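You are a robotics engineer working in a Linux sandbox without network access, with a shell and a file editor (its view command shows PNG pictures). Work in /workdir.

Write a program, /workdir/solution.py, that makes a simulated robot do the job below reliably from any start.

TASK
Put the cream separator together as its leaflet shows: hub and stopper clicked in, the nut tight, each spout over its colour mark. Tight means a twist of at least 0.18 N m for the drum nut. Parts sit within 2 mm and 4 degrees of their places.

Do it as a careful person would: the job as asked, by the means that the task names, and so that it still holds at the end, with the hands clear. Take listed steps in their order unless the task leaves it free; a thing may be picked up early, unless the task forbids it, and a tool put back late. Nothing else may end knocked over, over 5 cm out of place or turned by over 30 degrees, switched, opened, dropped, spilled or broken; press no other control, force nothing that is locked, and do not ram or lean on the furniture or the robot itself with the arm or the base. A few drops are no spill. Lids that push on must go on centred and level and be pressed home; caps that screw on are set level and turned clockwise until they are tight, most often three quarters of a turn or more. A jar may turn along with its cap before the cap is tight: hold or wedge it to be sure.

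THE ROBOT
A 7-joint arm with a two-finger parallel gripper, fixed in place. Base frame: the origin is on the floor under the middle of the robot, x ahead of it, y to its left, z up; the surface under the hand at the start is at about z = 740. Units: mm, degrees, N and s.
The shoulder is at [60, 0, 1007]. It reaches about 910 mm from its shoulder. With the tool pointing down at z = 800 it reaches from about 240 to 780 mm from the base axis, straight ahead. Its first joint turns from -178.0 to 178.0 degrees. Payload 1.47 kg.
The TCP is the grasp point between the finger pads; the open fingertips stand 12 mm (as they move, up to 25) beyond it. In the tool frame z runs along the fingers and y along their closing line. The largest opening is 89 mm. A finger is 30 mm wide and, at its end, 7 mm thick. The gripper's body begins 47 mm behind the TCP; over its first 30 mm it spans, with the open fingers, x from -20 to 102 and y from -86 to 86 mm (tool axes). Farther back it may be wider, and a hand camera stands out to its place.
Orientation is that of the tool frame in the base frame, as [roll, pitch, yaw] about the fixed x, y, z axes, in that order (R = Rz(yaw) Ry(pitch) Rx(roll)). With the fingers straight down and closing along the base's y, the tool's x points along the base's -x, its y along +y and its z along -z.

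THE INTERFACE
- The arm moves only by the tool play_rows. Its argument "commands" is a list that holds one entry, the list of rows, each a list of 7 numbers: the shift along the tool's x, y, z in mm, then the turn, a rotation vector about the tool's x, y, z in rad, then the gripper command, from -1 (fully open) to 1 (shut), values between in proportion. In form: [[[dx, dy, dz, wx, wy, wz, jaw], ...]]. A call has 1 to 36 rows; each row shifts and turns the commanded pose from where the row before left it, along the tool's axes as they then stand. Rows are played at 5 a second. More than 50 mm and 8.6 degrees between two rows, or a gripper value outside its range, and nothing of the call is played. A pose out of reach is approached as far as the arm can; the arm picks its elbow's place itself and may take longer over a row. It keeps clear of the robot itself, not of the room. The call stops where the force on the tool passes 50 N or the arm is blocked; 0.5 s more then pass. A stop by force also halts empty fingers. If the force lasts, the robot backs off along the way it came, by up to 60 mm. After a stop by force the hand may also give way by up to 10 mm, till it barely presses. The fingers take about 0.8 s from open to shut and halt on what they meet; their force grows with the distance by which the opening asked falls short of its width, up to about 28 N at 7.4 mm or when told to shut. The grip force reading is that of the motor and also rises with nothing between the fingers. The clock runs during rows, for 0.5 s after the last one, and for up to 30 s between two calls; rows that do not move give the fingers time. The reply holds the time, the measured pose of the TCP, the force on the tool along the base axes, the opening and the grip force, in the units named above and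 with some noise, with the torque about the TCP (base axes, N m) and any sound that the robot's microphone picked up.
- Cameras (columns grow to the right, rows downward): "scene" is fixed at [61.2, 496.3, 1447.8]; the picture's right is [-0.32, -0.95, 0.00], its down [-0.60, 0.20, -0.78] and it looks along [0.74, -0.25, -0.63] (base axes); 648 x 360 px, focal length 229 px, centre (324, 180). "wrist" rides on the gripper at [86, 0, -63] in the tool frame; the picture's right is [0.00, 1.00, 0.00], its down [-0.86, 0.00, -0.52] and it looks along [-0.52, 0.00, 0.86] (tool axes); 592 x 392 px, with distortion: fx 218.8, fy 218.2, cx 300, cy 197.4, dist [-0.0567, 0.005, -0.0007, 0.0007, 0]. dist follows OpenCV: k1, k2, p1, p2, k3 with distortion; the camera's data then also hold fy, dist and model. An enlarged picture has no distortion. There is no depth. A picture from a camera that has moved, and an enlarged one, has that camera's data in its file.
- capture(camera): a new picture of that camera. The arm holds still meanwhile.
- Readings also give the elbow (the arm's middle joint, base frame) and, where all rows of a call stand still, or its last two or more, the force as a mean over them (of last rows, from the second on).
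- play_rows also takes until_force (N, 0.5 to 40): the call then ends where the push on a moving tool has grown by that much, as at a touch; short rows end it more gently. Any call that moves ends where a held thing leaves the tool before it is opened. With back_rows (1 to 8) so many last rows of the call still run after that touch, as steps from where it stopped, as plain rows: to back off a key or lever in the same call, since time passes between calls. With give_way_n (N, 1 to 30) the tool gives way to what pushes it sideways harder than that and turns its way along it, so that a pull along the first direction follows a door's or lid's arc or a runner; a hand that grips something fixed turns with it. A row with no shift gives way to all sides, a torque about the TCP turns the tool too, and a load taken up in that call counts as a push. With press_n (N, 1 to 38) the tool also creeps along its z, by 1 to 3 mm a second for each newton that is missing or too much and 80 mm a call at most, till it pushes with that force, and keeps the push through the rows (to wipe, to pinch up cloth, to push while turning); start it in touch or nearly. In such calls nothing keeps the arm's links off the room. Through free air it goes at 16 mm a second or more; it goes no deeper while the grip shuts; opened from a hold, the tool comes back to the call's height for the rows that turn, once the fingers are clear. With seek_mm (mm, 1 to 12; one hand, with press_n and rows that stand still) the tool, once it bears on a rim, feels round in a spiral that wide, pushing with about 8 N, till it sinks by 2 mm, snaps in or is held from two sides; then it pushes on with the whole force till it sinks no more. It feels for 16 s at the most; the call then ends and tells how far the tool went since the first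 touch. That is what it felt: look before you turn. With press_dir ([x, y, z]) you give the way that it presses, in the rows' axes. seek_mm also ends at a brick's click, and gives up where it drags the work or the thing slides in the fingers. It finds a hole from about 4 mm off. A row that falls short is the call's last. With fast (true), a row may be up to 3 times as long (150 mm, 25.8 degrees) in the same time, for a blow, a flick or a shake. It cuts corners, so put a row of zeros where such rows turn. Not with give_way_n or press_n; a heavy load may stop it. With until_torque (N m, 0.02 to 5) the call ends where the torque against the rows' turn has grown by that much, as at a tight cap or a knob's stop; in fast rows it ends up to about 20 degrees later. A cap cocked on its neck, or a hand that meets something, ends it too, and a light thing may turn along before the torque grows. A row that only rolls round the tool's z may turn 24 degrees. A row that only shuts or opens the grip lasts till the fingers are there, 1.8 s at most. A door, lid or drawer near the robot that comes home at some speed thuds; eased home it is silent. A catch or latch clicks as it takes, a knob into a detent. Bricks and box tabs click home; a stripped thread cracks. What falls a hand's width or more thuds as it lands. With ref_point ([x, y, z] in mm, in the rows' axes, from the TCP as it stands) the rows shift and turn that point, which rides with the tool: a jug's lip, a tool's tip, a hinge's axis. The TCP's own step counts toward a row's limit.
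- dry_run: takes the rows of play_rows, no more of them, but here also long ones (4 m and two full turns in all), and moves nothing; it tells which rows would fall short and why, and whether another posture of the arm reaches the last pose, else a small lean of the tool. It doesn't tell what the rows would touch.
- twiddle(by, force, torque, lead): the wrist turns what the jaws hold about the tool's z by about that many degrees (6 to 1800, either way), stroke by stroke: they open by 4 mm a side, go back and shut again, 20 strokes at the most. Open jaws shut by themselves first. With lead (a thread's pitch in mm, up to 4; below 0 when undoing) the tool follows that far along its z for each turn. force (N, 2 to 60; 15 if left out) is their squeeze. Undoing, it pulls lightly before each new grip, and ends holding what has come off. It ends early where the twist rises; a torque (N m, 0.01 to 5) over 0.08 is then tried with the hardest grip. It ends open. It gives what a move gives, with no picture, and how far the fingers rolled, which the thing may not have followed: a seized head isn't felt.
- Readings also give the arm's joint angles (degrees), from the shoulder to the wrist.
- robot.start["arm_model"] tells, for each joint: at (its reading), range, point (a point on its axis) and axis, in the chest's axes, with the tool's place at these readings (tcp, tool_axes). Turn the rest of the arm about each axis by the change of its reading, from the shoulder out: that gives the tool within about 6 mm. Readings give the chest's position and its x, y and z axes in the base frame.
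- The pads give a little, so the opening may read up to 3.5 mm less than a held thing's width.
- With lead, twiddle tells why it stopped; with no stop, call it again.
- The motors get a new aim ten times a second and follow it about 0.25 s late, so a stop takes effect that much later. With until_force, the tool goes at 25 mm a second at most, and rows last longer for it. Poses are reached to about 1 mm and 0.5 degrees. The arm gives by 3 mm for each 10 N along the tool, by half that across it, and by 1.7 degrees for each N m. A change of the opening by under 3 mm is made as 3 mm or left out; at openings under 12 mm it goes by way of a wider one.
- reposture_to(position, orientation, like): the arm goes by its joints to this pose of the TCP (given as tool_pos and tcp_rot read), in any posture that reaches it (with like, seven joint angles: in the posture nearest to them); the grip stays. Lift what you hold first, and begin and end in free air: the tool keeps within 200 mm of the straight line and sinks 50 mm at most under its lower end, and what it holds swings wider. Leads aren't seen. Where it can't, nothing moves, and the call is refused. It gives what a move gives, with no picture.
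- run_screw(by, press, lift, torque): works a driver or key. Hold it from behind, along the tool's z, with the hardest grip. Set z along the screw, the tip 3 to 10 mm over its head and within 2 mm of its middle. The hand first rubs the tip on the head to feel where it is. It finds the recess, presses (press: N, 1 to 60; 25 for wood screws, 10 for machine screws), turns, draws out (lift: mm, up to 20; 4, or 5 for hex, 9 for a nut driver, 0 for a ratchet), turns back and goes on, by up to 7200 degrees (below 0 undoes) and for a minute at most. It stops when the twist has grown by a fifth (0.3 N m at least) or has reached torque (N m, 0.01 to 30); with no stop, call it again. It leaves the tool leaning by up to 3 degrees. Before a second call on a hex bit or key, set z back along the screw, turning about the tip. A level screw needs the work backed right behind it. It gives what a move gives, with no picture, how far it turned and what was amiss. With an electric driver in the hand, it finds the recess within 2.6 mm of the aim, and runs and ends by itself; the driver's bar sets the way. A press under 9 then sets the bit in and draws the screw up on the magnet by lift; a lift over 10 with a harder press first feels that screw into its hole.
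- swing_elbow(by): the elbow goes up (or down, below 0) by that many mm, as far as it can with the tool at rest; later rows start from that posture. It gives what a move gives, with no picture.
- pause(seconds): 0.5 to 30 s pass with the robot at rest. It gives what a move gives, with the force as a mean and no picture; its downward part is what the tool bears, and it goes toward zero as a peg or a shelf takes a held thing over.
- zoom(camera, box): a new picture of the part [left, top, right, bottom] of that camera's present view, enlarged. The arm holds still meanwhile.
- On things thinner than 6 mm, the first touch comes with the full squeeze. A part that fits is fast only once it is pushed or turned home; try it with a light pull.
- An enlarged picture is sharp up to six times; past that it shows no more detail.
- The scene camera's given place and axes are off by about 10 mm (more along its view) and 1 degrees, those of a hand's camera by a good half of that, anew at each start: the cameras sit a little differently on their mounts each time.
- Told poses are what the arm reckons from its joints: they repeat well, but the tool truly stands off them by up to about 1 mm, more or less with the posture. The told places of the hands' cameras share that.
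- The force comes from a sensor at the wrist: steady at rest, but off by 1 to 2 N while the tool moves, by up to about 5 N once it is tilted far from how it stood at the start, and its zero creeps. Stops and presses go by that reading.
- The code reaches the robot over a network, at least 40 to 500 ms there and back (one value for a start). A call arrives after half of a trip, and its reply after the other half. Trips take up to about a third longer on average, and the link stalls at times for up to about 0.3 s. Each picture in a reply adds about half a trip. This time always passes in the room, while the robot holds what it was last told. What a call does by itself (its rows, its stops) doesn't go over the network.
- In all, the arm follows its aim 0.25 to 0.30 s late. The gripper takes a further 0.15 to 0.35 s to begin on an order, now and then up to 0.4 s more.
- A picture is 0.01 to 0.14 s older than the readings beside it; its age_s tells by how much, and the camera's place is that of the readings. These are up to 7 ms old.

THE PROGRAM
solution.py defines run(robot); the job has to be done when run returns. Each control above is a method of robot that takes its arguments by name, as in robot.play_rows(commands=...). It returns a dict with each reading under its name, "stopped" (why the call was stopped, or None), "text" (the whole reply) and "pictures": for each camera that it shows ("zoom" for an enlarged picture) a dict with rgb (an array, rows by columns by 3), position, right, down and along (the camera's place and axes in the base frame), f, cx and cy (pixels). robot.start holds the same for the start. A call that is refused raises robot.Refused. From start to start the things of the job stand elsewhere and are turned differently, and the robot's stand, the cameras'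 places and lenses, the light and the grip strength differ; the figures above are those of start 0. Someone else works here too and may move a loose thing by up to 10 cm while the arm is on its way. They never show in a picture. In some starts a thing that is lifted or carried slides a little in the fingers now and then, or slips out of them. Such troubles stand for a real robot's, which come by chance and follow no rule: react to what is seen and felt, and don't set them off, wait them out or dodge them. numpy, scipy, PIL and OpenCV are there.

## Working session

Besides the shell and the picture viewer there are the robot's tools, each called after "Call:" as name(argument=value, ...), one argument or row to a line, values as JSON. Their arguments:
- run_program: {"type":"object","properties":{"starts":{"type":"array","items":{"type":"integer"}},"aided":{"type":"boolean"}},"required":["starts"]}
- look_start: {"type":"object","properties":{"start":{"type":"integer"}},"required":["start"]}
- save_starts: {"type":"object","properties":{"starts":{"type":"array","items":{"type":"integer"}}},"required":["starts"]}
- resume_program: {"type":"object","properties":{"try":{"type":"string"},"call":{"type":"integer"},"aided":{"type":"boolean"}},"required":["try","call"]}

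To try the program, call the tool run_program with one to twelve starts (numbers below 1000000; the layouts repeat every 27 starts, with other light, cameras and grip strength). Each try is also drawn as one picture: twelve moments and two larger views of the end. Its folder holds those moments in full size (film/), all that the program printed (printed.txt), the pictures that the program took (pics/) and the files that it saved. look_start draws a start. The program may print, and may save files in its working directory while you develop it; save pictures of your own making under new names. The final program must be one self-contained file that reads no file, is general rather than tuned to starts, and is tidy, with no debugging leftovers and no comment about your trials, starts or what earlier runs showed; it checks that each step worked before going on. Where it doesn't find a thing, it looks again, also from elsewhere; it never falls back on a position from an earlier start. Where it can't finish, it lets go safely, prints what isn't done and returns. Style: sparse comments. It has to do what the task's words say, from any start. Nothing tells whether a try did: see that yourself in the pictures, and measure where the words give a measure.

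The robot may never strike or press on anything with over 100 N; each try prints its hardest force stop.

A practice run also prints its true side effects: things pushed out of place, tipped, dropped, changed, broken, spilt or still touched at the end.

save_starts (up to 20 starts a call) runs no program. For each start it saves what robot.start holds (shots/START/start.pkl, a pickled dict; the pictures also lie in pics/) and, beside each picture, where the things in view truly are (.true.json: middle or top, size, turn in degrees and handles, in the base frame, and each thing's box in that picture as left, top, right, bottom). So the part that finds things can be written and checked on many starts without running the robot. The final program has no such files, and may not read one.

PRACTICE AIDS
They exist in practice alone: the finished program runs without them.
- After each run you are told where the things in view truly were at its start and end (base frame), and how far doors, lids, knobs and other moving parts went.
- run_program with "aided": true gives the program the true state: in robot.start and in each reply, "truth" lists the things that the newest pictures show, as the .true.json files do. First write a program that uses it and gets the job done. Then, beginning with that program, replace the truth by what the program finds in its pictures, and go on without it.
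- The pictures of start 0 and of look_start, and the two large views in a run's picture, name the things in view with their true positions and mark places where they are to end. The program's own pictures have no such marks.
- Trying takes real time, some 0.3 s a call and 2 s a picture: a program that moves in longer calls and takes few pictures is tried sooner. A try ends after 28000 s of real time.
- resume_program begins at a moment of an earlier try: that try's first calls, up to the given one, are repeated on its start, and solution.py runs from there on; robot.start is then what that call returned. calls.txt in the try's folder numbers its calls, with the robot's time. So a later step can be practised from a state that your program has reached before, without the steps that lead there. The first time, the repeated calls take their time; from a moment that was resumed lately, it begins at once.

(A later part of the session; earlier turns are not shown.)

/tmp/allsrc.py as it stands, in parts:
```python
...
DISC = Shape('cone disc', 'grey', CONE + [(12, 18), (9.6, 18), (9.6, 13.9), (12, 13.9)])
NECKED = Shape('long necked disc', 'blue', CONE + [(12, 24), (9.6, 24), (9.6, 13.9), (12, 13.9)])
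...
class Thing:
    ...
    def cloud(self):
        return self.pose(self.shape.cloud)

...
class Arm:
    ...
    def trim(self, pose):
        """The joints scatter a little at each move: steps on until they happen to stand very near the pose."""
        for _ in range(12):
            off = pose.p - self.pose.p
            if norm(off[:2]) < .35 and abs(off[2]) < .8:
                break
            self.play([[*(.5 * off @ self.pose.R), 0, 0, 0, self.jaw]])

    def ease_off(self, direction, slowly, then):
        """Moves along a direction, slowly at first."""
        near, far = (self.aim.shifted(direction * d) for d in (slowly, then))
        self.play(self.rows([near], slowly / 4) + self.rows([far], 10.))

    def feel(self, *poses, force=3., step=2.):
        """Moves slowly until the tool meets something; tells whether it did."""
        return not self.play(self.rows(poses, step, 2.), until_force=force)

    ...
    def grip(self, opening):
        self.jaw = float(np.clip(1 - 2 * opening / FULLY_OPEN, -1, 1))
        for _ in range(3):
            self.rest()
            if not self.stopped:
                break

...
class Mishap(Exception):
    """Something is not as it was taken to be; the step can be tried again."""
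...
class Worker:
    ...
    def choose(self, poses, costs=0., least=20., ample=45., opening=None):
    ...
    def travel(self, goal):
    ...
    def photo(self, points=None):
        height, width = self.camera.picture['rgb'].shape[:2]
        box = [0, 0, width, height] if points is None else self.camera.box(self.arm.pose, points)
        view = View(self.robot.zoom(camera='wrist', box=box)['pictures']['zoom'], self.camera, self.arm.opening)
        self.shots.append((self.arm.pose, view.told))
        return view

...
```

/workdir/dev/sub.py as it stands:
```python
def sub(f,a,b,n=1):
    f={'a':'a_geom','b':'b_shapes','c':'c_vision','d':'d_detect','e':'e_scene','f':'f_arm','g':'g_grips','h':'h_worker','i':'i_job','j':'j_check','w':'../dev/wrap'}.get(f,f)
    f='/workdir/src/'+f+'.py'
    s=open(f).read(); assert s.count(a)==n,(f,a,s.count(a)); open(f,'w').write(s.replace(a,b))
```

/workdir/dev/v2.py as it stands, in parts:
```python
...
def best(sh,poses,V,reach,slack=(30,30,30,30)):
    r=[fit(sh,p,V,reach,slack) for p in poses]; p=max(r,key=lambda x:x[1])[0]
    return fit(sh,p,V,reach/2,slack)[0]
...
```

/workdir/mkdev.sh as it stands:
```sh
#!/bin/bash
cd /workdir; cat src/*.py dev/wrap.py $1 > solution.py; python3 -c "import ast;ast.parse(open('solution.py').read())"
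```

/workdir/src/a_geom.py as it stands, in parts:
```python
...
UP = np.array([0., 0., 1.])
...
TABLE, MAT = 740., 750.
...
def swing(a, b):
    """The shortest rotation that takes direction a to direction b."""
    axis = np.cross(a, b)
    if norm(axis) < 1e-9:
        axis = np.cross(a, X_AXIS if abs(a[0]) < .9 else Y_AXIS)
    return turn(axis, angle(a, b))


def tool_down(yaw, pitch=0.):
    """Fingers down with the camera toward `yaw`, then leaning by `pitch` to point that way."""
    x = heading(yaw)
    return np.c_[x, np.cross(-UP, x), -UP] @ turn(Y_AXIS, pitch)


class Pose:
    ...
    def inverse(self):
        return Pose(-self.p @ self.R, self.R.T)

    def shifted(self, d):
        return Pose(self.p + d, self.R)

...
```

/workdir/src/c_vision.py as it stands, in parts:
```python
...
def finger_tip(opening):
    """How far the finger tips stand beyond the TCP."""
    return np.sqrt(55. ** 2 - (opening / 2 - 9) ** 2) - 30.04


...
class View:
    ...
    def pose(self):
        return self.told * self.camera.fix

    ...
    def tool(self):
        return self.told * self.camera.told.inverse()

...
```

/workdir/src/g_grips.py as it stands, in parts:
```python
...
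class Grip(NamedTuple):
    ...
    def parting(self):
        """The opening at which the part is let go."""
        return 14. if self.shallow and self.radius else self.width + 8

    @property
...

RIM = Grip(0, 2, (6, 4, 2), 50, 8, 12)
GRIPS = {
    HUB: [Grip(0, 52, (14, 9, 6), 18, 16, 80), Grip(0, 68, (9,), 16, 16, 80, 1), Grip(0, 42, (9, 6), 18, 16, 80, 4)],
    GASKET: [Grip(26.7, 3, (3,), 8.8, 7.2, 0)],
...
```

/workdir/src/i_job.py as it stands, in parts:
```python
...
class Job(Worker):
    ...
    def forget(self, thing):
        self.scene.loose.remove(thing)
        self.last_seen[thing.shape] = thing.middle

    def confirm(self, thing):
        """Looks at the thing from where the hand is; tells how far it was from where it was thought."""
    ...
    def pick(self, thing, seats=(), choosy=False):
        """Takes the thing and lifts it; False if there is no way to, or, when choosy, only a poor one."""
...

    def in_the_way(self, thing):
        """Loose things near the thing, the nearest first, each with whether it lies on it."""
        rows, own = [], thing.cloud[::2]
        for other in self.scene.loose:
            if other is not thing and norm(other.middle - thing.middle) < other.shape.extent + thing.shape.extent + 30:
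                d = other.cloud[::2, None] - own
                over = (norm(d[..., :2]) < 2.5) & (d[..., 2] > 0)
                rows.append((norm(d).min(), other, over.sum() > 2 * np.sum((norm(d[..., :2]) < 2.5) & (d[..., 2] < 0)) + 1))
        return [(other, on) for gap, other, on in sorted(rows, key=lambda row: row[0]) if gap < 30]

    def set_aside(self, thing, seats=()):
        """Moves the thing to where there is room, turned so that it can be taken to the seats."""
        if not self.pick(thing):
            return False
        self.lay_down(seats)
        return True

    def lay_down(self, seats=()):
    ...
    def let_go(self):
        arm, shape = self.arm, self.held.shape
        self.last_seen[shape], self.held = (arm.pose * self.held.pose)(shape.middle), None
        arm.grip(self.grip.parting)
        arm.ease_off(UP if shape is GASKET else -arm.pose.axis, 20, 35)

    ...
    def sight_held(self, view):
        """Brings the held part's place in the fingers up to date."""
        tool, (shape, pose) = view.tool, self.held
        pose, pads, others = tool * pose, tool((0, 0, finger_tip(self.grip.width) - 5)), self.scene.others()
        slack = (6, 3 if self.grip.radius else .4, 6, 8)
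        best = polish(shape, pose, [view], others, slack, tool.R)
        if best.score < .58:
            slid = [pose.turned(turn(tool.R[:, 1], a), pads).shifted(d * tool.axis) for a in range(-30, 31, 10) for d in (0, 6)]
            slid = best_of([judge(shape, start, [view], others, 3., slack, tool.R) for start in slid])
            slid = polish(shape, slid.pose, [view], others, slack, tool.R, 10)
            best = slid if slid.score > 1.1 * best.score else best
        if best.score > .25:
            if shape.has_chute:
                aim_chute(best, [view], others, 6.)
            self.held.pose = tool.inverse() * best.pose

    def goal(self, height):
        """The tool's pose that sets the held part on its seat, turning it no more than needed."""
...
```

```bash
cd /workdir && cat dev/sub.py && cat dev/wrap.py && cat runs/054_start11/printed.txt | tail -5; dev/lg 054_start11 | cut -c1-260 | tail -20; cat src/b_shapes.py
```

```text
def sub(f,a,b,n=1):
    f={'a':'a_geom','b':'b_shapes','c':'c_vision','d':'d_detect','e':'e_scene','f':'f_arm','g':'g_grips','h':'h_worker','i':'i_job','j':'j_check','w':'../dev/wrap'}.get(f,f)
    f='/workdir/src/'+f+'.py'
    s=open(f).read(); assert s.count(a)==n,(f,a,s.count(a)); open(f,'w').write(s.replace(a,b))


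# ================= development wrapper (not part of the final program)
import pickle, time, traceback
NAMES={'separator housing':HOUSING,'rubber gasket':GASKET,'cone disc':DISC,'long necked disc':NECKED,'drum hood':HOOD,'skim milk spout':SKIM,'cream spout':CREAM,'float chamber':CHAMBER,'hollow float':FLOAT,'milk bowl':BOWL,'drum nut':NUT,'drum hub':HUB,'milk stopper':STOPPER}
class DEV: t0=time.time(); truth=[]; time=0; n=0; job=None; pics=[]
import builtins
def log(*a):
    with open('log.txt','a') as f: builtins.print('[%4.0f|%3d]'%(DEV.time,DEV.n),*a,file=f)
def print(*a):
    log('!!',*a)
    if not a[0].startswith(('Trying','Laying')): builtins.print(a[0][:90])
def r1(x): return np.round(x,1).tolist()
class Spy:
    def __init__(s,robot): s._r=robot
    def __getattr__(s,k):
        f=getattr(s._r,k)
        if k in('start','Refused'): return f
        def g(**kw):
            d=f(**kw); DEV.n+=1
            if d.get('truth') and k=='zoom': DEV.truth=d['truth']
            DEV.time=d.get('time_s',DEV.time)
            extra=[l for l in d['text'].split('\n') if l.startswith(('heard','fingers rolled','strokes'))]
            if extra or (d.get('stopped') and not('until_force' in kw and 'changed by as much' in d['stopped'])): log('     .',k,DEV.n,(d.get('stopped') or '')[:70],extra,d.get('tool_pos'),'F',d.get('wrist_force'),'w',d.get('grip_width'))
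            if k=='zoom': DEV.pics.append((DEV.n,d['pictures']['zoom'],DEV.job.arm.opening,d.get('truth')))
            return d
        return g
def terr(shape,pose):
    c=[]
    for t in DEV.truth:
        if NAMES.get(t['name']) is shape:
            m=np.array(t['centre'])-(27.5*heading(t['yaw']-90) if shape.has_chute else 0); c.append((norm(pose(shape.middle)-m),pose(shape.middle)-m,t))
    if not c: return 'no truth'
    _,d,t=min(c,key=lambda x:x[0])
    return 'err %s tilt %.1f/%d'%(r1(d),pose.tilt,t['tilt'])+(' yaw %.1f'%wrap(bearing(pose.R[:,0])-t['yaw']+90) if shape.has_chute else '')
def draw(view,items,name):
    im=np.ascontiguousarray(cv2.resize(np.clip(view.rgb,0,255).astype(np.uint8)[...,::-1],None,fx=1.5,fy=1.5,interpolation=cv2.INTER_CUBIC)); items=[tuple(i) for i in items]
    for k,(sh,po) in enumerate(items):
        p,uv,n,w=view.outline(sh,po,items[:k]+items[k+1:])
        for (u,v),ww in zip(uv,w): cv2.circle(im,(int(((u+.5)*1.5-.5)*16),int(((v+.5)*1.5-.5)*16)),16,(255,0,255) if ww>.55 else (255,255,0),-1,cv2.LINE_AA,4)
    cv2.imwrite('o%03d_%s.jpg'%(DEV.n,name.replace(' ','_')),im)
def hook(name,cls=Job):
    def deco(after):
        f=getattr(cls,name)
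        def g(self,*a,**k):
            r=f(self,*a,**k)
            try: after(self,r,*a,**k)
            except Exception: log(traceback.format_exc())
            return r
        setattr(cls,name,g)
    return deco
@hook('align_camera')
def _(j,r,*a): log('camera',r1(j.camera.fix.p),r1(np.degrees(rotvec(j.camera.fix.R))),'base',r1(j.scene.base.p),terr(HOUSING,j.scene.base))
@hook('get_bearings')
def _(j,r): log('register',r1(j.camera.told.p),r1(j.arm.offset.p),np.degrees(rotvec(j.arm.offset.R)).round(2))
@hook('survey')
def _(j,views,*a):
    T={}
    for n,p,w,tr in DEV.pics[-len(views):]:
        for t in tr or []: T[t['name'],tuple(t['centre'])]=t
    DEV.truth=list(T.values())
    log('survey; boards',[(r1(b.p[:2]),r1(bearing(b.R[:,0]))) for b in j.scene.boards],'screens',[r1(b.local(s[0].p)[:2]) for b,s in zip(j.scene.boards+j.scene.boards[1:],j.scene.screens)])
    if len(j.steps)==16: save(j,'state0.pkl')
    for t in j.scene.loose: log('   ',t.shape.name,r1(t.middle),'%.2f'%t.score,terr(*t))
@hook('search')
def _(j,r,shapes,*a): log('search',[s.name for s in shapes],[(t.shape.name,r1(t.middle),'%.2f'%t.score,terr(*t)) for t in r])
@hook('plan')
def _(j,r,thing,seats=()):
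    w,c=r
    if w is None: return log('  plan',thing.shape.name,None)
    T=thing.pose*w.tool; log('  plan',thing.shape.name,'cost %.1f'%c,'w',w.grip.width,'lean %.0f'%angle(w.tool.axis,-UP),'tool tilt %.0f'%angle(T.axis,-UP),r1(T.p),'q',np.degrees(j.kinematics.reach([T])[0][0]).round().astype(int).tolist())
_settle=settle
def settle(*a,**k):
    DEV.settled=_settle(*a,**k); return DEV.settled
_confirm=Job.confirm
def confirm(j,thing):
    try:
        r=_confirm(j,thing); log('  confirm',thing.shape.name,'moved %.1f'%r,'%.2f'%DEV.settled.score,terr(*thing)); draw(thing.views[0],[thing]+j.scene.others(thing)+j.scene.pegs,'see_'+thing.shape.name); return r
    except Mishap:
        log('  confirm FAILED %.2f'%DEV.settled.score,terr(*DEV.settled)); draw(DEV.settled.views[0],[DEV.settled],'miss_'+thing.shape.name); raise
Job.confirm=confirm
@hook('close_on')
def _(j,r,thing,way): tool=thing.pose*way.tool; log('  gripped w',j.arm.opening,'reach',way.reach,'short %.1f'%((tool.p-j.arm.pose.p)@tool.axis),'q',np.degrees(j.arm.joints).round().astype(int).tolist())
_polish=polish
def polish(*a,**k):
    DEV.best=_polish(*a,**k); return DEV.best
_sight=Job.sight_held
def sight_held(j,view):
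    old=j.held.pose; r=_sight(j,view); sh,po=j.held
    log('  held %.2f'%DEV.best.score,'shift',r1(po(sh.middle)-old(sh.middle)),'turn %.1f'%angle(po.axis,old.axis),terr(sh,view.tool*po)); DEV.hv=view; return r
Job.sight_held=sight_held
DEV.moves=[]
for _n in('move','feel'):
    def _w(f,_n=_n):
        def g(arm,*poses,**k):
            a=arm.pose; r=f(arm,*poses,**k)
            if poses: DEV.moves.append((DEV.n,_n,a.p,a.R,poses[-1].p,poses[-1].R,arm.pose.p,arm.pose.R,arm.force,arm.stopped))
            return r
        return g
    setattr(Arm,_n,_w(getattr(Arm,_n)))
_fit=fit
def fit(*a,**k):
    DEV.fitted=_fit(*a,**k); return DEV.fitted
@hook('place_tower')
def _(j,r,views,*a,**k):
    log('  tower',r,'%.2f'%DEV.fitted[1],r1(j.scene.base.p),terr(HOUSING,j.scene.base))
    if views: draw(views[-1],j.scene.others()+list(k.get('others',())),'tower')
@hook('lower')
def _(j,r,h,*a): log('  lowered',r,[r1(m[6]-j.goal(h).p) for m in DEV.moves if m[1]=='feel' and m[0]>DEV.sighted],'F',r1(j.arm.force),'w',j.arm.opening)
@hook('sight')
def _(j,r,*a): DEV.sighted=DEV.n
@hook('inspect')
def _(j,r,shape,h):
    t,ok=r; log('  inspect',ok,'%.2f'%t.score,r1(t.pose.p-j.scene.base.p-UP*h),terr(*t),'views',len(t.views)); draw(t.views[-1],[t],'inspect_'+shape.name)
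@hook('gauge')
def _(j,r,*a):
    s=j.scene; log('  gauge',[(int(bearing(v.pose.p-s.base.p)-j.azimuth(s.base.p)),int(angle(v.pose.p-s.base((0,0,s.top/2)),UP))) for v in r],terr(HOUSING,s.base)[:22],' '.join('%s %+.1f%+.1f'%(a.name[:7],*b.p[:2]) for a,b in s.showing if a in ROAMING))
@hook('nudge')
def _(j,r,sh,seat,off): log('  nudge %.0f'%off,r1(seat-j.scene.base.p))
@hook('pinch_gasket')
def _(j,r,p,off): log('  pinched',r1(off))
@hook('centre_gasket')
def _(j,r,*a): log('  centred',r)
@hook('lay_down')
def _(j,r,*a): log('  laid',r1(j.scene.loose[-1].middle))
@hook('touch')
def _(j,r,pose,level): log('  touch',level,'%+.1f'%r)
@hook('find_mark')
def _(j,r,shape):
    r=j.marks[shape][1]; h=[t for t in DEV.truth if t['name']=='separator housing']; log('  mark %.1f'%r,'rel %.1f'%wrap(r-h[0]['yaw']+90) if h else '')
@hook('holds_twist')
def _(j,r): log('  twist',r)
SHAPES={v.name:v for v in NAMES.values()}
def save(j,name=None):
    s=j.scene; P=lambda p:(p.p,p.R); st=j.start
    pickle.dump(dict(told=P(j.camera.told),offset=P(j.arm.offset),start={k:v for k,v in st.items()},fix=P(j.camera.fix),boards=[P(b) for b in s.boards],borders=[P(b) for b in s.borders],screens=[(P(a),b) for a,b in s.screens],base=P(s.base),
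        built=[(a.name,P(b)) for a,b in s.built],loose=[(t.shape.name,P(t.pose),t.score) for t in s.loose],marks={k.name:(P(Pose(v[0])),v[1]) for k,v in j.marks.items()}),open(name or 'state%d.pkl'%DEV.n,'wb'))
def restore(j,d):
    if 'told' in d: j.camera.told=Pose(*d['told']); j.arm.offset=Pose(*d['offset'])
    s=j.scene; j.camera.fix=Pose(*d['fix']); s.boards=[Pose(*b) for b in d['boards']]; s.borders=[Pose(*b) for b in d['borders']]; s.screens=[(Pose(*a),b) for a,b in d['screens']]
    s.base=Pose(*d['base']); s.built=[(SHAPES[a],Pose(*b)) for a,b in d['built']]; s.loose=[Thing(SHAPES[a],Pose(*b),c) for a,b,c in d['loose']]; s.unknown_top=None
    j.marks={SHAPES[k]:(v[0][0],v[1]) for k,v in d['marks'].items()}; j.steps=STEPS[len(s.built)-1:]
@hook('mount')
def _(j,r,shape,h): log('== MOUNTED',shape.name,h,'call',DEV.n); save(j)
_run=run
def run(robot):
    init=Job.__init__
    def init2(j,r):
        DEV.job=j
        if 'RESUME' in globals():
            now=r.start; d=pickle.load(open(RESUME if isinstance(RESUME,str) else RESUME[min(RESUME,key=lambda t:abs(t-now['time_s']))],'rb')); r.start=d['start']; init(j,r); j.arm.note(now); j.arm.jaw=max(-1.,1-2*j.arm.opening/88.8); restore(j,d); j.arm.note(now); j.get_bearings=lambda:None
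            j.survey=lambda *a,**k:j.__dict__.pop('survey')
        else: init(j,r)
        j.start=r.start
        if 'tweak' in globals(): tweak(j)
    Job.__init__=init2
    try: _run(Spy(robot))
    except Exception: log(traceback.format_exc()); builtins.print('CRASH')
    finally:
        Job.__init__=init
        j=DEV.job; pickle.dump(dict(moves=DEV.moves,pics=DEV.pics,start=j.start,told=(j.camera.told.p,j.camera.told.R),fix=(j.camera.fix.p,j.camera.fix.R)),open('pics.pkl','wb')); log('end, real %.0f s'%(time.time()-DEV.t0))
The cream separator is put together.
[20] HOLD in 40 4 touch False [-0.4,-0.8,-0.3] w 14.4 [0.2,0.2,0.4] after 14.4 [('rubber',[384.0,297.0,760.0],0),('cone d',[384.0,297.0,808.
[26] confirm cone disc moved 0.7 0.89 err [0.7,0.0,-0.0] tilt 0.0/0
[44] HOLD in 40 3 touch False [-1.3,0.0,0.6] w 14.4 [0.2,0.3,0.3] after 14.4 [('rubber',[383.0,297.0,760.0],0),('cone d',[382.0,297.0,809.0]
[51] confirm cone disc moved 0.8 0.90 err [1.0,-0.5,-0.0] tilt 0.0/0
[63] HOLD in 40 5 touch False [-1.3,0.2,0.1] w 14.4 [0.4,0.4,1.2] after 14.4 [('rubber',[383.0,297.0,760.0],0),('cone d',[382.0,298.0,808.0]
[69] confirm cone disc moved 2.5 0.69 err [1.1,0.3,-0.5] tilt 4.9/5
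[76] HOLD in 25 3 touch False [-0.6,0.1,-0.5] w 14.4 [0.1,0.2,0.5] after 14.4 [('rubber',[382.0,298.0,760.0],0),('cone d',[381.0,298.0,810.0
[82] confirm cone disc moved 2.5 0.93 err [0.8,0.3,-0.0] tilt 0.0/0
[88] HOLD in 25 2.2 touch False [-0.4,-0.2,0.6] w 14.4 [0.1,0.1,0.0] after 14.4 [('rubber',[382.0,298.0,760.0],0),('cone d',[382.0,298.0,809
[94] confirm cone disc moved 0.4 0.90 err [1.1,0.1,-0.0] tilt 0.0/0
[100] . play_rows 100 stopped in row 3: the held thing left the tool; the commanded pose is [] [371.8,302.1,808.7] F [0.0,0.2,0.2] w 0.0
[102] HOLD wall 40 1.5 touch False [-1.0,0.2,0.5] w 0.0 [0.2,0.0,1.1] after 0.0 [('rubber',[382.0,298.0,760.0],0),('cone d',[383.0,298.0,767
[108] confirm cone disc moved 0.4 0.91 err [0.5,0.1,-0.0] tilt 0.0/0
[112] . play_rows 112 stopped in row 3: the held thing left the tool; the commanded pose is [] [371.5,298.1,809.3] F [0.1,0.2,-0.1] w 0.0
[114] HOLD wall 40 2.5 touch False [-0.0,-1.1,-0.5] w 0.0 [0.3,-0.1,1.7] after 0.0 [('rubber',[383.0,298.0,760.0],0),('cone d',[383.0,297.0,
[120] confirm cone disc moved 1.2 0.94 err [0.4,0.3,-0.0] tilt 0.0/0
[129] . play_rows 129 stopped in row 3: the held thing left the tool; the commanded pose is [] [382.9,307.0,810.0] F [0.2,0.4,0.0] w 0.0
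[131] HOLD wall 25 2 touch False [0.4,-0.5,0.5] w 0.0 [0.3,0.2,1.1] after 0.0 [('rubber',[383.0,297.0,760.0],0),('cone d',[384.0,296.0,767.0
[134] !! The cream separator is put together.
[135] end,real 222 s

# ---------------------------------------------------------------- shapes of the parts

class Shape:
    """A body of revolution, given by its section (radius, height), counter-clockwise, and bars fixed to it."""

    def __init__(self, name, colour, section, bars=(), bar_frame=Pose(), rests=(0,)):
        self.name, self.colour, self.rests = name, colour, rests
        self.bars, self.bar_frame = np.array(bars, float).reshape(-1, 2, 3), bar_frame
        self.has_chute = bool(bars and section)
        self.a = np.array(section, float).reshape(-1, 2)
        self.b = np.roll(self.a, -1, 0)
        self.normal = unit((self.b - self.a)[:, ::-1] * [1, -1])
        self.radius, self.height = self.a.max(0) if section else np.abs(self.bars).max((0, 1))[::2]
        self.middle = np.array([0, 0, self.height / 2])
        self.extent = np.hypot(self.radius, self.height / 2)
        self.step = np.clip(self.radius / 9, 2, 5)
        rows = [*self._round_creases(), *self._bar_creases()]
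        self.crease, self.tangent, *self.faces, self.bend = map(np.array, zip(*rows))
        self.skin, self.skin_normal = self._make_skin(self.step * 1.6)
        self.cloud = self._make_cloud()
        self.bounds = np.array([[self.cloud.min(0), self.cloud.max(0)]])
        self.girth = np.array([self.a[self.a[:, 1] >= z - 1, 0].max(initial=0) for z in range(int(self.height) + 1)])
        self.sketches = None

    def _round_creases(self):
        """Points on the creases: place, direction, the two faces' normals and the angle between them."""
        for (r, z), m, n in zip(self.a, np.roll(self.normal, 1, 0), self.normal):
            bend = np.degrees(np.arctan2(m[0] * n[1] - m[1] * n[0], m @ n))
            if r > 0 and abs(bend) > 12:
                for out in heading(np.linspace(0, 360, int(max(16, 2 * np.pi * r / self.step)), endpoint=False)):
                    yield out * r + UP * z, np.cross(UP, out), out * m[0] + UP * m[1], out * n[0] + UP * n[1], bend

    def _bar_creases(self):
        axes = self.bar_frame.R.T
        for box, k, i, j in product(self.bars, range(3), (0, 1), (0, 1)):
            length = box[1, k] - box[0, k]
            count = int(length / (self.step + length / 60) + .4)
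            for t in (np.arange(count) + .5) / max(count, 1):
                p = np.roll([box[0, k] + t * length, box[i, k - 2], box[j, k - 1]], k)
                yield self.bar_frame(p), axes[k], axes[k - 2] * (2 * i - 1), axes[k - 1] * (2 * j - 1), 90.

    def _make_skin(self, step):
        points, normals = [np.zeros((0, 3))], [np.zeros((0, 3))]
        for a, b, n in zip(self.a, self.b, self.normal):
            count = int(norm(b - a) / step + .7)
            for r, z in a + (b - a) * ((np.arange(count) + .5) / max(count, 1))[:, None]:
                if r > 0:
                    out = heading(np.linspace(0, 360, int(2 * np.pi * r / step) + 3)[1:])
                    points.append(out * r + UP * z)
                    normals.append(out * n[0] + UP * n[1])
        return np.vstack(points), np.vstack(normals)

    def _make_cloud(self):
        points = np.vstack([self.crease[self.bend > 0], self.skin])
        return points[np.unique(np.round(points / (1.5 * self.step)), axis=0, return_index=True)[1]]

    def blocks(self, points, eye):
        """Whether the body lies between each point and the eye (both in its own frame)."""
        d = eye - points
        nr, nz = self.normal.T
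        gap = np.sum(self.normal * self.a, 1) - nz * points[:, 2:]
        slope = nz * d[:, 2:]
        A = nr ** 2 * np.sum(d[:, :2] ** 2, 1)[:, None] - slope ** 2
        B = nr ** 2 * np.sum(d[:, :2] * points[:, :2], 1)[:, None] + gap * slope
        C = nr ** 2 * np.sum(points[:, :2] ** 2, 1)[:, None] - gap ** 2
        root = np.sqrt(np.maximum(B * B - A * C, 0))
        t = (np.stack([root, -root]) - B) / np.where(np.abs(A) < 1e-9, 1e-9, A)
        r = np.hypot(points[:, :1] + t * d[:, :1], points[:, 1:2] + t * d[:, 1:2]) - self.a[:, 0]
        z = points[:, 2:] + t * d[:, 2:] - self.a[:, 1]
        along = z * nr - r * nz
        on = (np.abs(r * nr + z * nz) < .01) & (along >= 0) & (along <= norm(self.b - self.a))
        hit = (on & (t > 0) & (t < 1)).any((0, 2))
        return hit | boxes_block(self.bars, self.bar_frame.local(points), self.bar_frame.local(eye))

    def edges(self, eye):
        """Points, directions and weights of the edges that show from the eye."""
        front = [np.sum(f * (eye - self.crease), 1) > 0 for f in self.faces]
        outline = (front[0] != front[1]) & (self.bend > 0)
        keep = outline | (front[0] & front[1] & (np.abs(self.bend) > 30))
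        inner = np.where(self.bend > 0, .5, .2) * np.minimum(np.abs(self.bend) / 90, 1) ** 2
        points, tangents = [self.crease[keep]], [self.tangent[keep]]
        lifts, weights = [unit(self.faces[0] + self.faces[1])[keep]], [np.where(outline, 1, inner)[keep]]
        for a, b, n in zip(self.a, self.b, self.normal):
            count = int(norm(b - a) / self.step + .3)
            cosine = n @ (a - [0, eye[2]]) / max(n[0] * np.hypot(eye[0], eye[1]), 1e-9)
            if count and n[0] > .05 and abs(cosine) < 1:
                rz = a + (b - a) * ((np.arange(count) + .5) / count)[:, None]
                for side in (-1, 1):
                    out = heading(bearing(eye) + side * np.degrees(np.arccos(cosine)))
                    points.append(out * rz[:, :1] + UP * rz[:, 1:])
                    tangents.append(np.tile(UP * n[0] - out * n[1], (count, 1)))
                    lifts.append(np.tile(out * n[0] + UP * n[1], (count, 1)))
                    weights.append(np.ones(count))
        points, tangents, lifts, weights = map(np.concatenate, (points, tangents, lifts, weights))
        keep = ~self.blocks(points + .2 * lifts, eye)
        return points[keep], tangents[keep], weights[keep]

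    def surface(self, eye):
        points = (self.skin + .2 * self.skin_normal)[np.sum(self.skin_normal * unit(eye - self.skin), 1) > .3]
        points = points[::len(points) // 120 + 1]
        return points[~self.blocks(points, eye)]

    def sketch(self, degrees):
        """A few edge points, their directions and surface points, as seen that far off the axis."""
        if self.sketches is None:
            rows = []
            for a in np.radians(np.arange(3, 180, 6)):
                eye = self.middle + 350 * np.array([np.sin(a), 0, np.cos(a)])
                (p, t, w), skin = self.edges(eye), self.surface(eye)
                w = np.cumsum(w * (norm(p[:, :2]) < self.radius + .1) * norm(np.cross(t, unit(eye - p))))
                pick = np.searchsorted(w, (np.arange(44) + .5) / 44 * w[-1])
                spread = np.linspace(0, len(skin) - 1, 16).astype(int)
                rows.append(np.vstack([p[pick], p[pick] + .5 * t[pick], skin[spread]]) - self.middle)
            self.sketches = np.float32(rows)
        return self.sketches[np.minimum(degrees // 6, 29).astype(int)]

    def lowest(self, R):
        """Height of the lowest point over the body's origin, for an orientation."""
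        return np.min(self.a[:, 1] * R[2, 2] - self.a[:, 0] * np.sqrt(max(1 - R[2, 2] ** 2, 0)))


SPIGOT = [(50.3, 6), (50.3, 0), (52.2, 0), (54.1, 2), (54.1, 6.3), (57.5, 6.3)]
SPOUT = [(36, 6)] + SPIGOT + [(57.5, 42), (54.7, 42), (54.7, 9), (38.5, 9), (38.5, 20.3), (36, 20.3)]
CHUTE = [[(0, 7.7, 0), (56, 9.9, 14.3)], [(0, -9.9, 0), (56, -7.7, 14.3)]], Pose((56, 0, 10.5), turn(Y_AXIS, 6))
CONE = [(23.5, 0), (25, 0), (25, 2.8), (13, 16.2), (12, 16.2)]

HOUSING = Shape('housing', 'red', [
    (0, 0), (76, 0), (76, 10), (57.15, 81), (57.15, 96), (54.5, 96), (54.5, 78.2), (10, 78.2), (10, 84.3),
    (3.9, 84.3), (3.9, 99.2), (3.05, 100.2), (0, 100.2)])
HUB = Shape('hub', 'grey', [
    (4.2, 16), (4.2, 1), (5, 0), (31, 0), (31, 8), (25.8, 8), (25.8, 9.8), (12, 9.8), (12, 23.7), (8.9, 23.7),
    (8.9, 60), (7.8, 60), (7.8, 80), (0, 80), (0, 16)], rests=(0, 108))
GASKET = Shape('gasket', 'red', [(27, 0), (31, 0), (31, 4), (27, 4)])
DISC = Shape('cone disc', 'grey', CONE + [(12, 18), (9.6, 18), (9.6, 13.9), (12, 13.9)])
NECKED = Shape('long necked disc', 'blue', CONE + [(12, 24), (9.6, 24), (9.6, 13.9), (12, 13.9)])
HOOD = Shape('hood', 'grey', [
    (27.7, 0), (31.1, 0), (31.1, 30), (17.1, 45), (17.1, 54), (13.6, 54), (13.6, 44), (27.7, 29)])
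NUT = Shape('nut', 'yellow', [(8.6, 0), (17, 0), (17, 12), (8.6, 12)])
SKIM = Shape('skim milk spout', 'grey', SPOUT, *CHUTE)
CREAM = Shape('cream spout', 'yellow', SPOUT, *CHUTE)
CHAMBER = Shape('float chamber', 'grey', [(0, 6)] + SPIGOT + [
    (57.5, 32), (54.7, 32), (54.7, 9), (28.5, 9), (28.5, 15), (26.2, 15), (26.2, 9), (0, 9)])
FLOAT = Shape('float', 'red', [(0, 0), (21, 0), (24, 3), (24, 13), (21, 16), (0, 16)])
BOWL = Shape('milk bowl', 'grey', [(0, 6)] + SPIGOT + [
    (80, 46.5), (80, 66), (77, 66), (77, 47.5), (55, 9), (10.8, 9), (10.8, 25), (5.8, 25), (5.8, 9), (0, 9)])
STOPPER = Shape('stopper', 'blue', [
    (0, 0), (4, 0), (5.3, 2), (5.3, 12), (8.2, 12), (8.2, 16), (5.2, 16), (5.2, 50), (8, 50), (11, 53), (11, 67),
    (8, 70), (0, 70)], rests=(0, 90))
# These sit with some play, so their places are measured.
ROAMING = HOOD, SKIM, CREAM, CHAMBER, FLOAT, BOWL, STOPPER
PEG = Shape('peg', 'warm', [(0, 0), (12, 0), (12, 21), (7, 21), (7, 27), (0, 27)])
PEGS = [(x, -10.5, 0) for x in (-129, -43, 43, 129)] + [(x, -111, 0) for x in (-129, -43)]
SLAB = [(-164.5, -159.5, -10), (164.5, 159.5, 0)]
BOARDS = [Shape('drum board', 'green', (), [SLAB, [(26, -144, 0), (32, -78, 8)], [(54, -144, 0), (60, -78, 8)]]),
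          Shape('spout board', 'green', (), [SLAB, [(121, -34, 0), (149, -6, 15)]])]
```

```bash
cd /workdir && cat src/d_detect.py
```

```text
# ---------------------------------------------------------------- finding things

class Thing:
    def __init__(self, shape, pose, score=0., views=()):
        self.shape, self.pose, self.score, self.views = shape, pose, score, list(views)

    @property
    def middle(self):
        return self.pose(self.shape.middle)

    @property
    def cloud(self):
        return self.pose(self.shape.cloud)

    def __iter__(self):
        return iter((self.shape, self.pose))

    def overlaps(self, other):
        """Whether the two would take up the same room, or one would be a detail of the other."""
        small, big = sorted((self, other), key=lambda t: t.shape.extent)
        if norm(small.middle - big.middle) > small.shape.extent + big.shape.extent + 50:
            return False
        if GASKET in (small.shape, big.shape) and {small.shape, big.shape} & {DISC, NECKED, NUT}:
            return False
        p = big.pose.local(small.cloud)
        inside = norm(p[:, :2]) < big.shape.girth[np.clip(p[:, 2], 0, big.shape.height).astype(int)] - 1
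        if big.shape.has_chute:
            inside |= (np.abs(p[:, 0] - 85) < 28) & (np.abs(p[:, 1]) < 10)
        return np.mean(inside & (p[:, 2] > -6) & (p[:, 2] < big.shape.height + 6)) > .2


def level_grid(centre, reach, step=4.):
    x = np.arange(-reach, reach + step, step)
    return np.stack([*np.meshgrid(x, x), np.zeros((len(x), len(x)))], -1) + centre


def colour_share(colour, views, points, blur=1):
    """For points on a grid, the share of the views that show the colour there."""
    uvs = [v.project(points) for v in views]
    shown = sum(sample(v.colours[colour], uv) for v, uv in zip(views, uvs))
    seen = sum(sample(v.clear, uv) for v, uv in zip(views, uvs))
    return cv2.blur(shown, (blur, blur)) / (cv2.blur(seen, (blur, blur)) + .1)


def guesses(shape, views, grid, rests, count, allowed=True):
    """The likeliest rough poses of a shape that rests at about the grid's level."""
    size = int(shape.extent / norm(grid[0, 1] - grid[0, 0])) * 2 + 1
    share = colour_share(shape.colour, views, grid + UP * min(shape.height / 2, shape.radius), size)
    spots = grid[allowed & (share > (.06 if shape in (GASKET, STOPPER) else .14))]
    near = [sample(v.clear, v.project(spots)) > 0 for v in views]
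    if shape.radius > 40:
        near = [v.shows(spots + UP * shape.height) | n for v, n in zip(views, near)]
    rows = []
    for tilt in rests if len(spots) else ():
        for yaw in range(0, 360, 15) if tilt % 180 else (0,):
            R = turn(UP, yaw) @ turn(Y_AXIS, tilt)
            for lift in (0,) if tilt % 180 else (-4, 4, 12):
                middles = spots + UP * (lift + shape.middle @ R[2] - shape.lowest(R))
                total = np.zeros((3, len(spots)))
                for view, some in zip(views, near):
                    if some.any():
                        total[:, some] += view.likeness(shape, R[:, 2], middles[some])
                score = np.maximum(total[0], 0) * (total[1] + .1 * total[2]) / (total[2] + .4) ** 2
                rows += [(score[i], middles[i], R) for i in np.argsort(-score)[:40 * count]]
    found = []
    for score, middle, R in sorted(rows, key=lambda row: -row[0]):
        if found and (len(found) == count or score < .25 * found[0].score):
            break
        if all(norm(middle - t.middle) > .6 * shape.extent or angle(R[:, 2], t.pose.axis) > 50 for t in found):
            found.append(Thing(shape, Pose(middle - R @ shape.middle, R), score))
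    return found


def judge(shape, pose, views, others=(), reach=4., slack=(15, 15, 8, 25), frame=np.eye(3)):
    """The shape fitted to the views, scored by edges and colour."""
    pose, share = fit([(shape, Pose())], pose, views, reach, (*slack, .02), others, frame)
    tint = np.concatenate([v.tint(shape, pose, others) for v in views])
    return Thing(shape, pose, share * ramp(tint.sum() / (len(tint) + 1), -.15, .55), views)


def best_of(things):
    return max(things, key=lambda thing: thing.score)


def polish(shape, pose, views, others, slack, frame=np.eye(3), tries=30):
    """Fits from many starts near the pose, since neighbouring edges are easily taken for one another."""
    random = np.random.default_rng(0)
    best = judge(shape, pose, views, others, 2.5, slack, frame)
    ray = frame @ (unit(pose(shape.middle) - views[0].pose.p) @ frame * np.minimum(np.array(slack[:3]) / 3, 1))
    for i in range(3 * tries):
        if i >= tries and best.score > .62:
            break
        start, size = (best.pose, .5) if i % 2 else (pose, 1.)
        x = size * random.normal(size=6)
        start = start.shifted(frame @ (x[:3] * slack[:3] / 3) + 5 * x[3] * ray)
        start = start.turned(spin(start.R[:, :2] @ np.radians(.6 * slack[3] * x[4:])), start(shape.middle))
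        best = max(best, judge(shape, start, views, others, 2.5 * size, slack, frame),
                   key=lambda thing: thing.score - .008 * norm(thing.middle - pose(shape.middle)))
    return best


def aim_chute(thing, views, others=(), span=12.):
    """Turns a spout about its axis to where its chute shows; tells whether it does show."""
    step = max(span / 45, .5)

    def evidence(pose):
        rows = [v.misfit(thing.shape, pose, 1.2 * step, others) for v in views]
        edges = sum(np.sum((w * c * robust(e, 2 * step))[norm(pose.local(p)[:, :2]) > 60]) for p, _, e, w, c in rows)
        bed = pose([(x, y, 14) for x in range(62, 110, 6) for y in (-7, 0, 7)])
        tint = np.concatenate([sample(v.colours[thing.shape.colour], v.project(bed[v.shows(bed)])) for v in views])
        return edges * tint.sum() / (len(tint) + 1)

    poses = [thing.pose * Pose(R=turn(UP, a)) for a in np.arange(-span, span + step, step)]
    scores = np.convolve([evidence(pose) for pose in poses], [.25, .5, .25], 'same')
    if scores.max() < 5:
        return False
    thing.pose = poses[np.argmax(scores)]
    return step == .5 or aim_chute(thing, views, others)


def settle(thing, views, others=(), levels=(TABLE, MAT, MAT + 8), tries=0):
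    """Fits a thing as standing on one of the levels, and as leaning any way; keeps the best."""
    shape, pose = thing
    poses = [pose] + [pose.turned(turn(heading(a), 16), thing.middle) for a in range(0, 360, 72)]
    leaning = best_of([judge(shape, start, views, others) for start in poses])
    fits = [leaning, polish(shape, leaning.pose, views, others, (6, 6, 6, 8), tries=tries)] if tries else [leaning]
    for z in levels if leaning.pose.tilt < 25 else ():
        for start in (thing, leaning):
            upright = Pose(at_height(start.middle, z), swing(start.pose.axis, UP) @ start.pose.R)
            fits.append(judge(shape, upright, views, others, slack=(15, 15, .05, .03)))
            fits[-1].score *= 1.07
    best = best_of(fits)
    best.pose = Pose(best.pose.p, swing(pose.axis, best.pose.axis) @ pose.R)
    return best


def views_of(thing, views, most=3):
    """The views that show most of a thing."""
    worth = [v.shows(thing.cloud[::9]).mean() ** 2 * v.scale(thing.middle) for v in views]
    return [views[i] for i in np.argsort(worth)[::-1][:most] if worth[i] > .3 * max(worth)]


def candidates(shape, count, views, grid, known, rests, allowed):
    for other in known:
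        if other.shape is not GASKET:
            allowed = allowed & (norm((grid - other.middle)[..., :2]) > .8 * min(other.shape.radius, other.shape.extent / 1.5))
    for guess in guesses(shape, views, grid, rests, count, allowed):
        good = views_of(guess, views)
        if good and not any(guess.overlaps(t) for t in known):
            thing = settle(guess, good, known)
            if shape.has_chute:
                shown = aim_chute(thing, good, known, 180.)
                thing = settle(thing, good, known)
                thing.score *= 1 if shown else .6
            if min(abs(thing.pose.tilt - rest) for rest in rests) < 50:
                yield thing


def detect(shapes, views, grid, known=(), rests=None, allowed=True):
    """Finds the shapes (one entry for each thing sought) among the known things; the plain ones first."""
    found, left = [], list(shapes)
    for least, more in ((.4, 3), (.27, 6)):
        things = [thing for shape in dict.fromkeys(left) for thing in candidates(
            shape, 2 * left.count(shape) + more, views, grid, [*known, *found], rests or shape.rests, allowed)]
        for thing in sorted(things, key=lambda t: -t.score * t.shape.extent ** .3):
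            if thing.shape in left and thing.score > least and not any(thing.overlaps(t) for t in (*known, *found)):
                found.append(thing)
                left.remove(thing.shape)
    return found


def find_boards(views, shoulder):
    """The two green boards, left one first, each with its y axis pointing away from the robot."""
    grid, square = level_grid(at_height(shoulder, MAT), 950), level_grid(np.zeros(3), 240)
    green, wood = (np.float32(colour_share(colour, views, grid)) for colour in ('green', 'warm'))
    yaws, scores, boards = np.arange(0, 90, 1.5), [], []
    for yaw in yaws:
        out = np.abs(square @ turn(UP, yaw)).max(-1)
        inside, beside = np.float32(out < 162), np.float32((out >= 162) & (out < 190))
        scores.append((cv2.filter2D(green - .5 * wood, -1, inside) - cv2.filter2D(green, -1, beside)) / inside.sum())
    score, best = np.max(scores, 0), np.argmax(scores, 0)
    for _ in range(2):
        spot = np.unravel_index(np.argmax(score), score.shape)
        if score[spot] < .1:
            return []
        boards.append((grid[spot], yaws[best[spot]]))
        score[np.abs(norm(grid - grid[spot]) - 550) > 120] = 0
    boards.sort(key=lambda board: -bearing(board[0] - shoulder))
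    along = bearing(boards[1][0] - boards[0][0])
    return [Pose(p, turn(UP, along + (yaw - along + 45) % 90 - 45)) for p, yaw in boards]


def find_border(board, side, views):
    """Where the table's wood ends on one side of a board, as a frame whose y axis points beyond."""
    strip = np.c_[np.arange(-200, 201, 8.), np.zeros(51), np.full(51, TABLE - MAT)]
    lines = [board * Pose(R=turn(UP, side + yaw)) * Pose((0, y, 0))
             for y in range(185, 400, 3) for yaw in np.arange(-14, 14.1, 1.5)]
    before, beyond = (np.array([line(strip + [0, y, 0]) for line in lines]) for y in (-5, 5))
    score = sum(sample(v.colours['warm'], v.project(before)) * sample(v.colours['grey'], v.project(beyond))
                for v in views)
    return lines[int(np.argmax(np.minimum(score, 2).sum(1)))].shifted(UP * (TABLE - MAT))


def mark_bearing(colour, base, views, others):
    """The bearing of the triangle of that colour on the housing's side, or None."""
    bearings, z = np.arange(0, 360, .25), np.arange(28., 70.)[:, None]
    out = heading(bearings)
    points = base.p + out * np.interp(z, (10, 81), (76, 57.2))[..., None] + UP * z[..., None]
    off = np.abs(wrap(bearings))
    half = np.where(z < 42, 18.5, .54 * (66.5 - z))
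    inside, around, tip = off < half, (off >= half) & (off < np.maximum(half, 0) + 7), (off < half - 1) & (z > 44)

    def over(mask, values):
        spectrum = np.sum(np.fft.rfft(mask) * np.fft.rfft(values), 0)
        return np.fft.irfft(spectrum) / mask.sum()

    score = np.zeros(len(bearings))
    for view in views:
        seen = view.shows(points.reshape(-1, 3), others).reshape(points.shape[:2])
        seen &= np.sum(unit(view.pose.p - points) * (out + .24 * UP), -1) > .25
        red, own = (sample(view.colours[name], view.project(points)) for name in ('red', colour))
        contrast = over(around, red * seen) + over(inside, (1 - red) * seen) - 1
        score = np.maximum(score, contrast * (over(tip, own * seen) > .4))
    peak = bearings[np.argmax(score)]
    top = np.maximum(score - score.max() + .05, 0) * (np.abs(wrap(bearings - peak)) < 5)
    return peak + top @ wrap(bearings - peak) / top.sum() if score.max() > .55 else None


def calibrate(camera, sightings):
    """Corrects the camera's place from sightings (view, housing's top in the camera's frame) of the housing."""
    def errors(x):
        fix, rows = Pose(x[:3], spin(x[3:6] / 200)), []
        for view, seen in sightings:
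            d, ray = (view.told * fix).local(x[6:] + UP * 90) - seen, unit(seen)
            rows.append(d - .75 * ray * (ray @ d))
        return np.r_[np.ravel(rows), x[:6] * .03, (x[8] - TABLE) * .5]

    view, seen = sightings[-1]
    x = least_squares(errors, np.r_[np.zeros(6), at_height(view.pose(seen), TABLE)], loss='cauchy', f_scale=.6).x
    camera.fix = Pose(x[:3], spin(x[3:6] / 200))
    return x[6:], norm(errors(x)[:-7].reshape(-1, 3))


def refine_camera(camera, views, base):
    """Corrects the camera's place further by the housing's edges in all the views; returns the housing's place."""
    for reach in (3, 2, 1.2, .8, .6, .6):
        H, g = np.diag([.01] * 3 + [300] * 3 + [0, 0, .5]), np.zeros(9)
        for view in views:
            p, d, error, w, clarity = view.misfit(HOUSING, Pose(base), reach)
            eye, k = view.pose, w * clarity * robust(error, 1.2 * reach)
            J = np.c_[-d @ eye.R, -np.cross(p - eye.p, d) @ eye.R, d]
            k *= 30 / (k.sum() + 10)
            H, g = H + J.T @ (J * k[:, None]), g + J.T @ (k * error)
        x = np.linalg.solve(H, g)
        camera.fix, base = camera.fix * Pose(x[:3], spin(x[3:6])), base + x[6:]
    return base
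```

```bash
cd /workdir && cat > /tmp/e1.py <<'EOF'
from sub import sub
sub('g','''        return 14. if self.shallow and self.radius else self.width + 8
''','''        return 0. if self.slack < 0 else 14. if self.shallow and self.radius else self.width + 8
''')
sub('g','''RIM = Grip(0, 2, (6, 4, 2), 50, 8, 12)
''','''RIM = Grip(0, 2, (6, 4, 2), 50, 8, 12)
BORE = Grip(0, 0, (3.3,), 14, -14, 32)
''')
sub('i','''    def in_the_way(self, thing):''','''    def lift_out(self, disc):
        """Takes a hemmed-in disc by spreading the fingers' lowest corners in its bore; False if there is no way to."""
        arm, corner = self.arm, Pose((15, 0, -finger_tip(0)))
        if disc.shape not in (DISC, NECKED) or disc.pose.tilt > 40:
            return False

        def in_bore(R):
            return Pose(disc.pose((0, 0, disc.shape.height - BORE.reaches[0])), R) * corner

        arm.grip(BORE.opening)
        ways = [swing(UP, disc.pose.axis) @ tool_down(yaw, BORE.lean) for yaw in range(0, 360, 15)]
        R = self.choose([in_bore(R).shifted(UP * 12) for R in ways], 0., 4., 12.).R
        self.travel(in_bore(R) * Pose(-55 * UP))
        self.confirm(disc)
        over = in_bore(R).shifted(disc.pose.axis * 12)
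        arm.feel(over, force=4., step=4.)
        arm.trim(over)
        arm.feel(in_bore(R), step=1.5)
        arm.grip(BORE.width)
        self.forget(disc)
        self.held, self.grip = Thing(disc.shape, arm.pose.inverse() * disc.pose), BORE
        arm.ease_off(UP, 12, 40)
        if not self.sight_held(self.photo((arm.pose * self.held.pose)(disc.shape.cloud))):
            self.let_go()
            raise Mishap(f'the {disc.shape.name} did not come along')
        return True

    def in_the_way(self, thing):''')
sub('i','''        if not self.pick(thing):
            return False
        self.lay_down(seats)''','''        if not (self.pick(thing) or self.lift_out(thing)):
            return False
        self.lay_down(seats)''')
sub('i','''        """Brings the held part's place in the fingers up to date."""''','''        """Brings the held part's place in the fingers up to date; tells whether it showed there."""''')
sub('i','''            self.held.pose = tool.inverse() * best.pose
''','''            self.held.pose = tool.inverse() * best.pose
        return best.score > .25
''')
sub('d','''            if min(abs(thing.pose.tilt - rest) for rest in rests) < 50:
''','''            if min(abs(thing.pose.tilt - rest) for rest in rests) < 50 and thing.cloud[:, 2].min() > TABLE - 6:
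''')
EOF
./py /tmp/e1.py && grep -n "def tool_down" -A8 src/a_geom.py && grep -n "def swing" -A8 src/a_geom.py && ./mkdev.sh && ./py -c "import solution"
```

```text
70:def tool_down(yaw, pitch=0.):
71-    """Fingers down with the camera toward `yaw`, then leaning by `pitch` to point that way."""
72-    x = heading(yaw)
73-    return np.c_[x, np.cross(-UP, x), -UP] @ turn(Y_AXIS, pitch)
74-
75-
76-class Pose:
77-    def __init__(self, p=(0, 0, 0), R=np.eye(3)):
78-        self.p, self.R = np.array(p, float), np.array(R, float)
62:def swing(a, b):
63-    """The shortest rotation that takes direction a to direction b."""
64-    axis = np.cross(a, b)
65-    if norm(axis) < 1e-9:
66-        axis = np.cross(a, X_AXIS if abs(a[0]) < .9 else Y_AXIS)
67-    return turn(axis, angle(a, b))
68-
69-
70-def tool_down(yaw, pitch=0.):
```

```bash
cd /workdir && ./py - <<'EOF'
from sub import sub
sub('d',''' and thing.cloud[:, 2].min() > TABLE - 6:''',''':''')
EOF
./mkdev.sh
```

```text
(no output)
```

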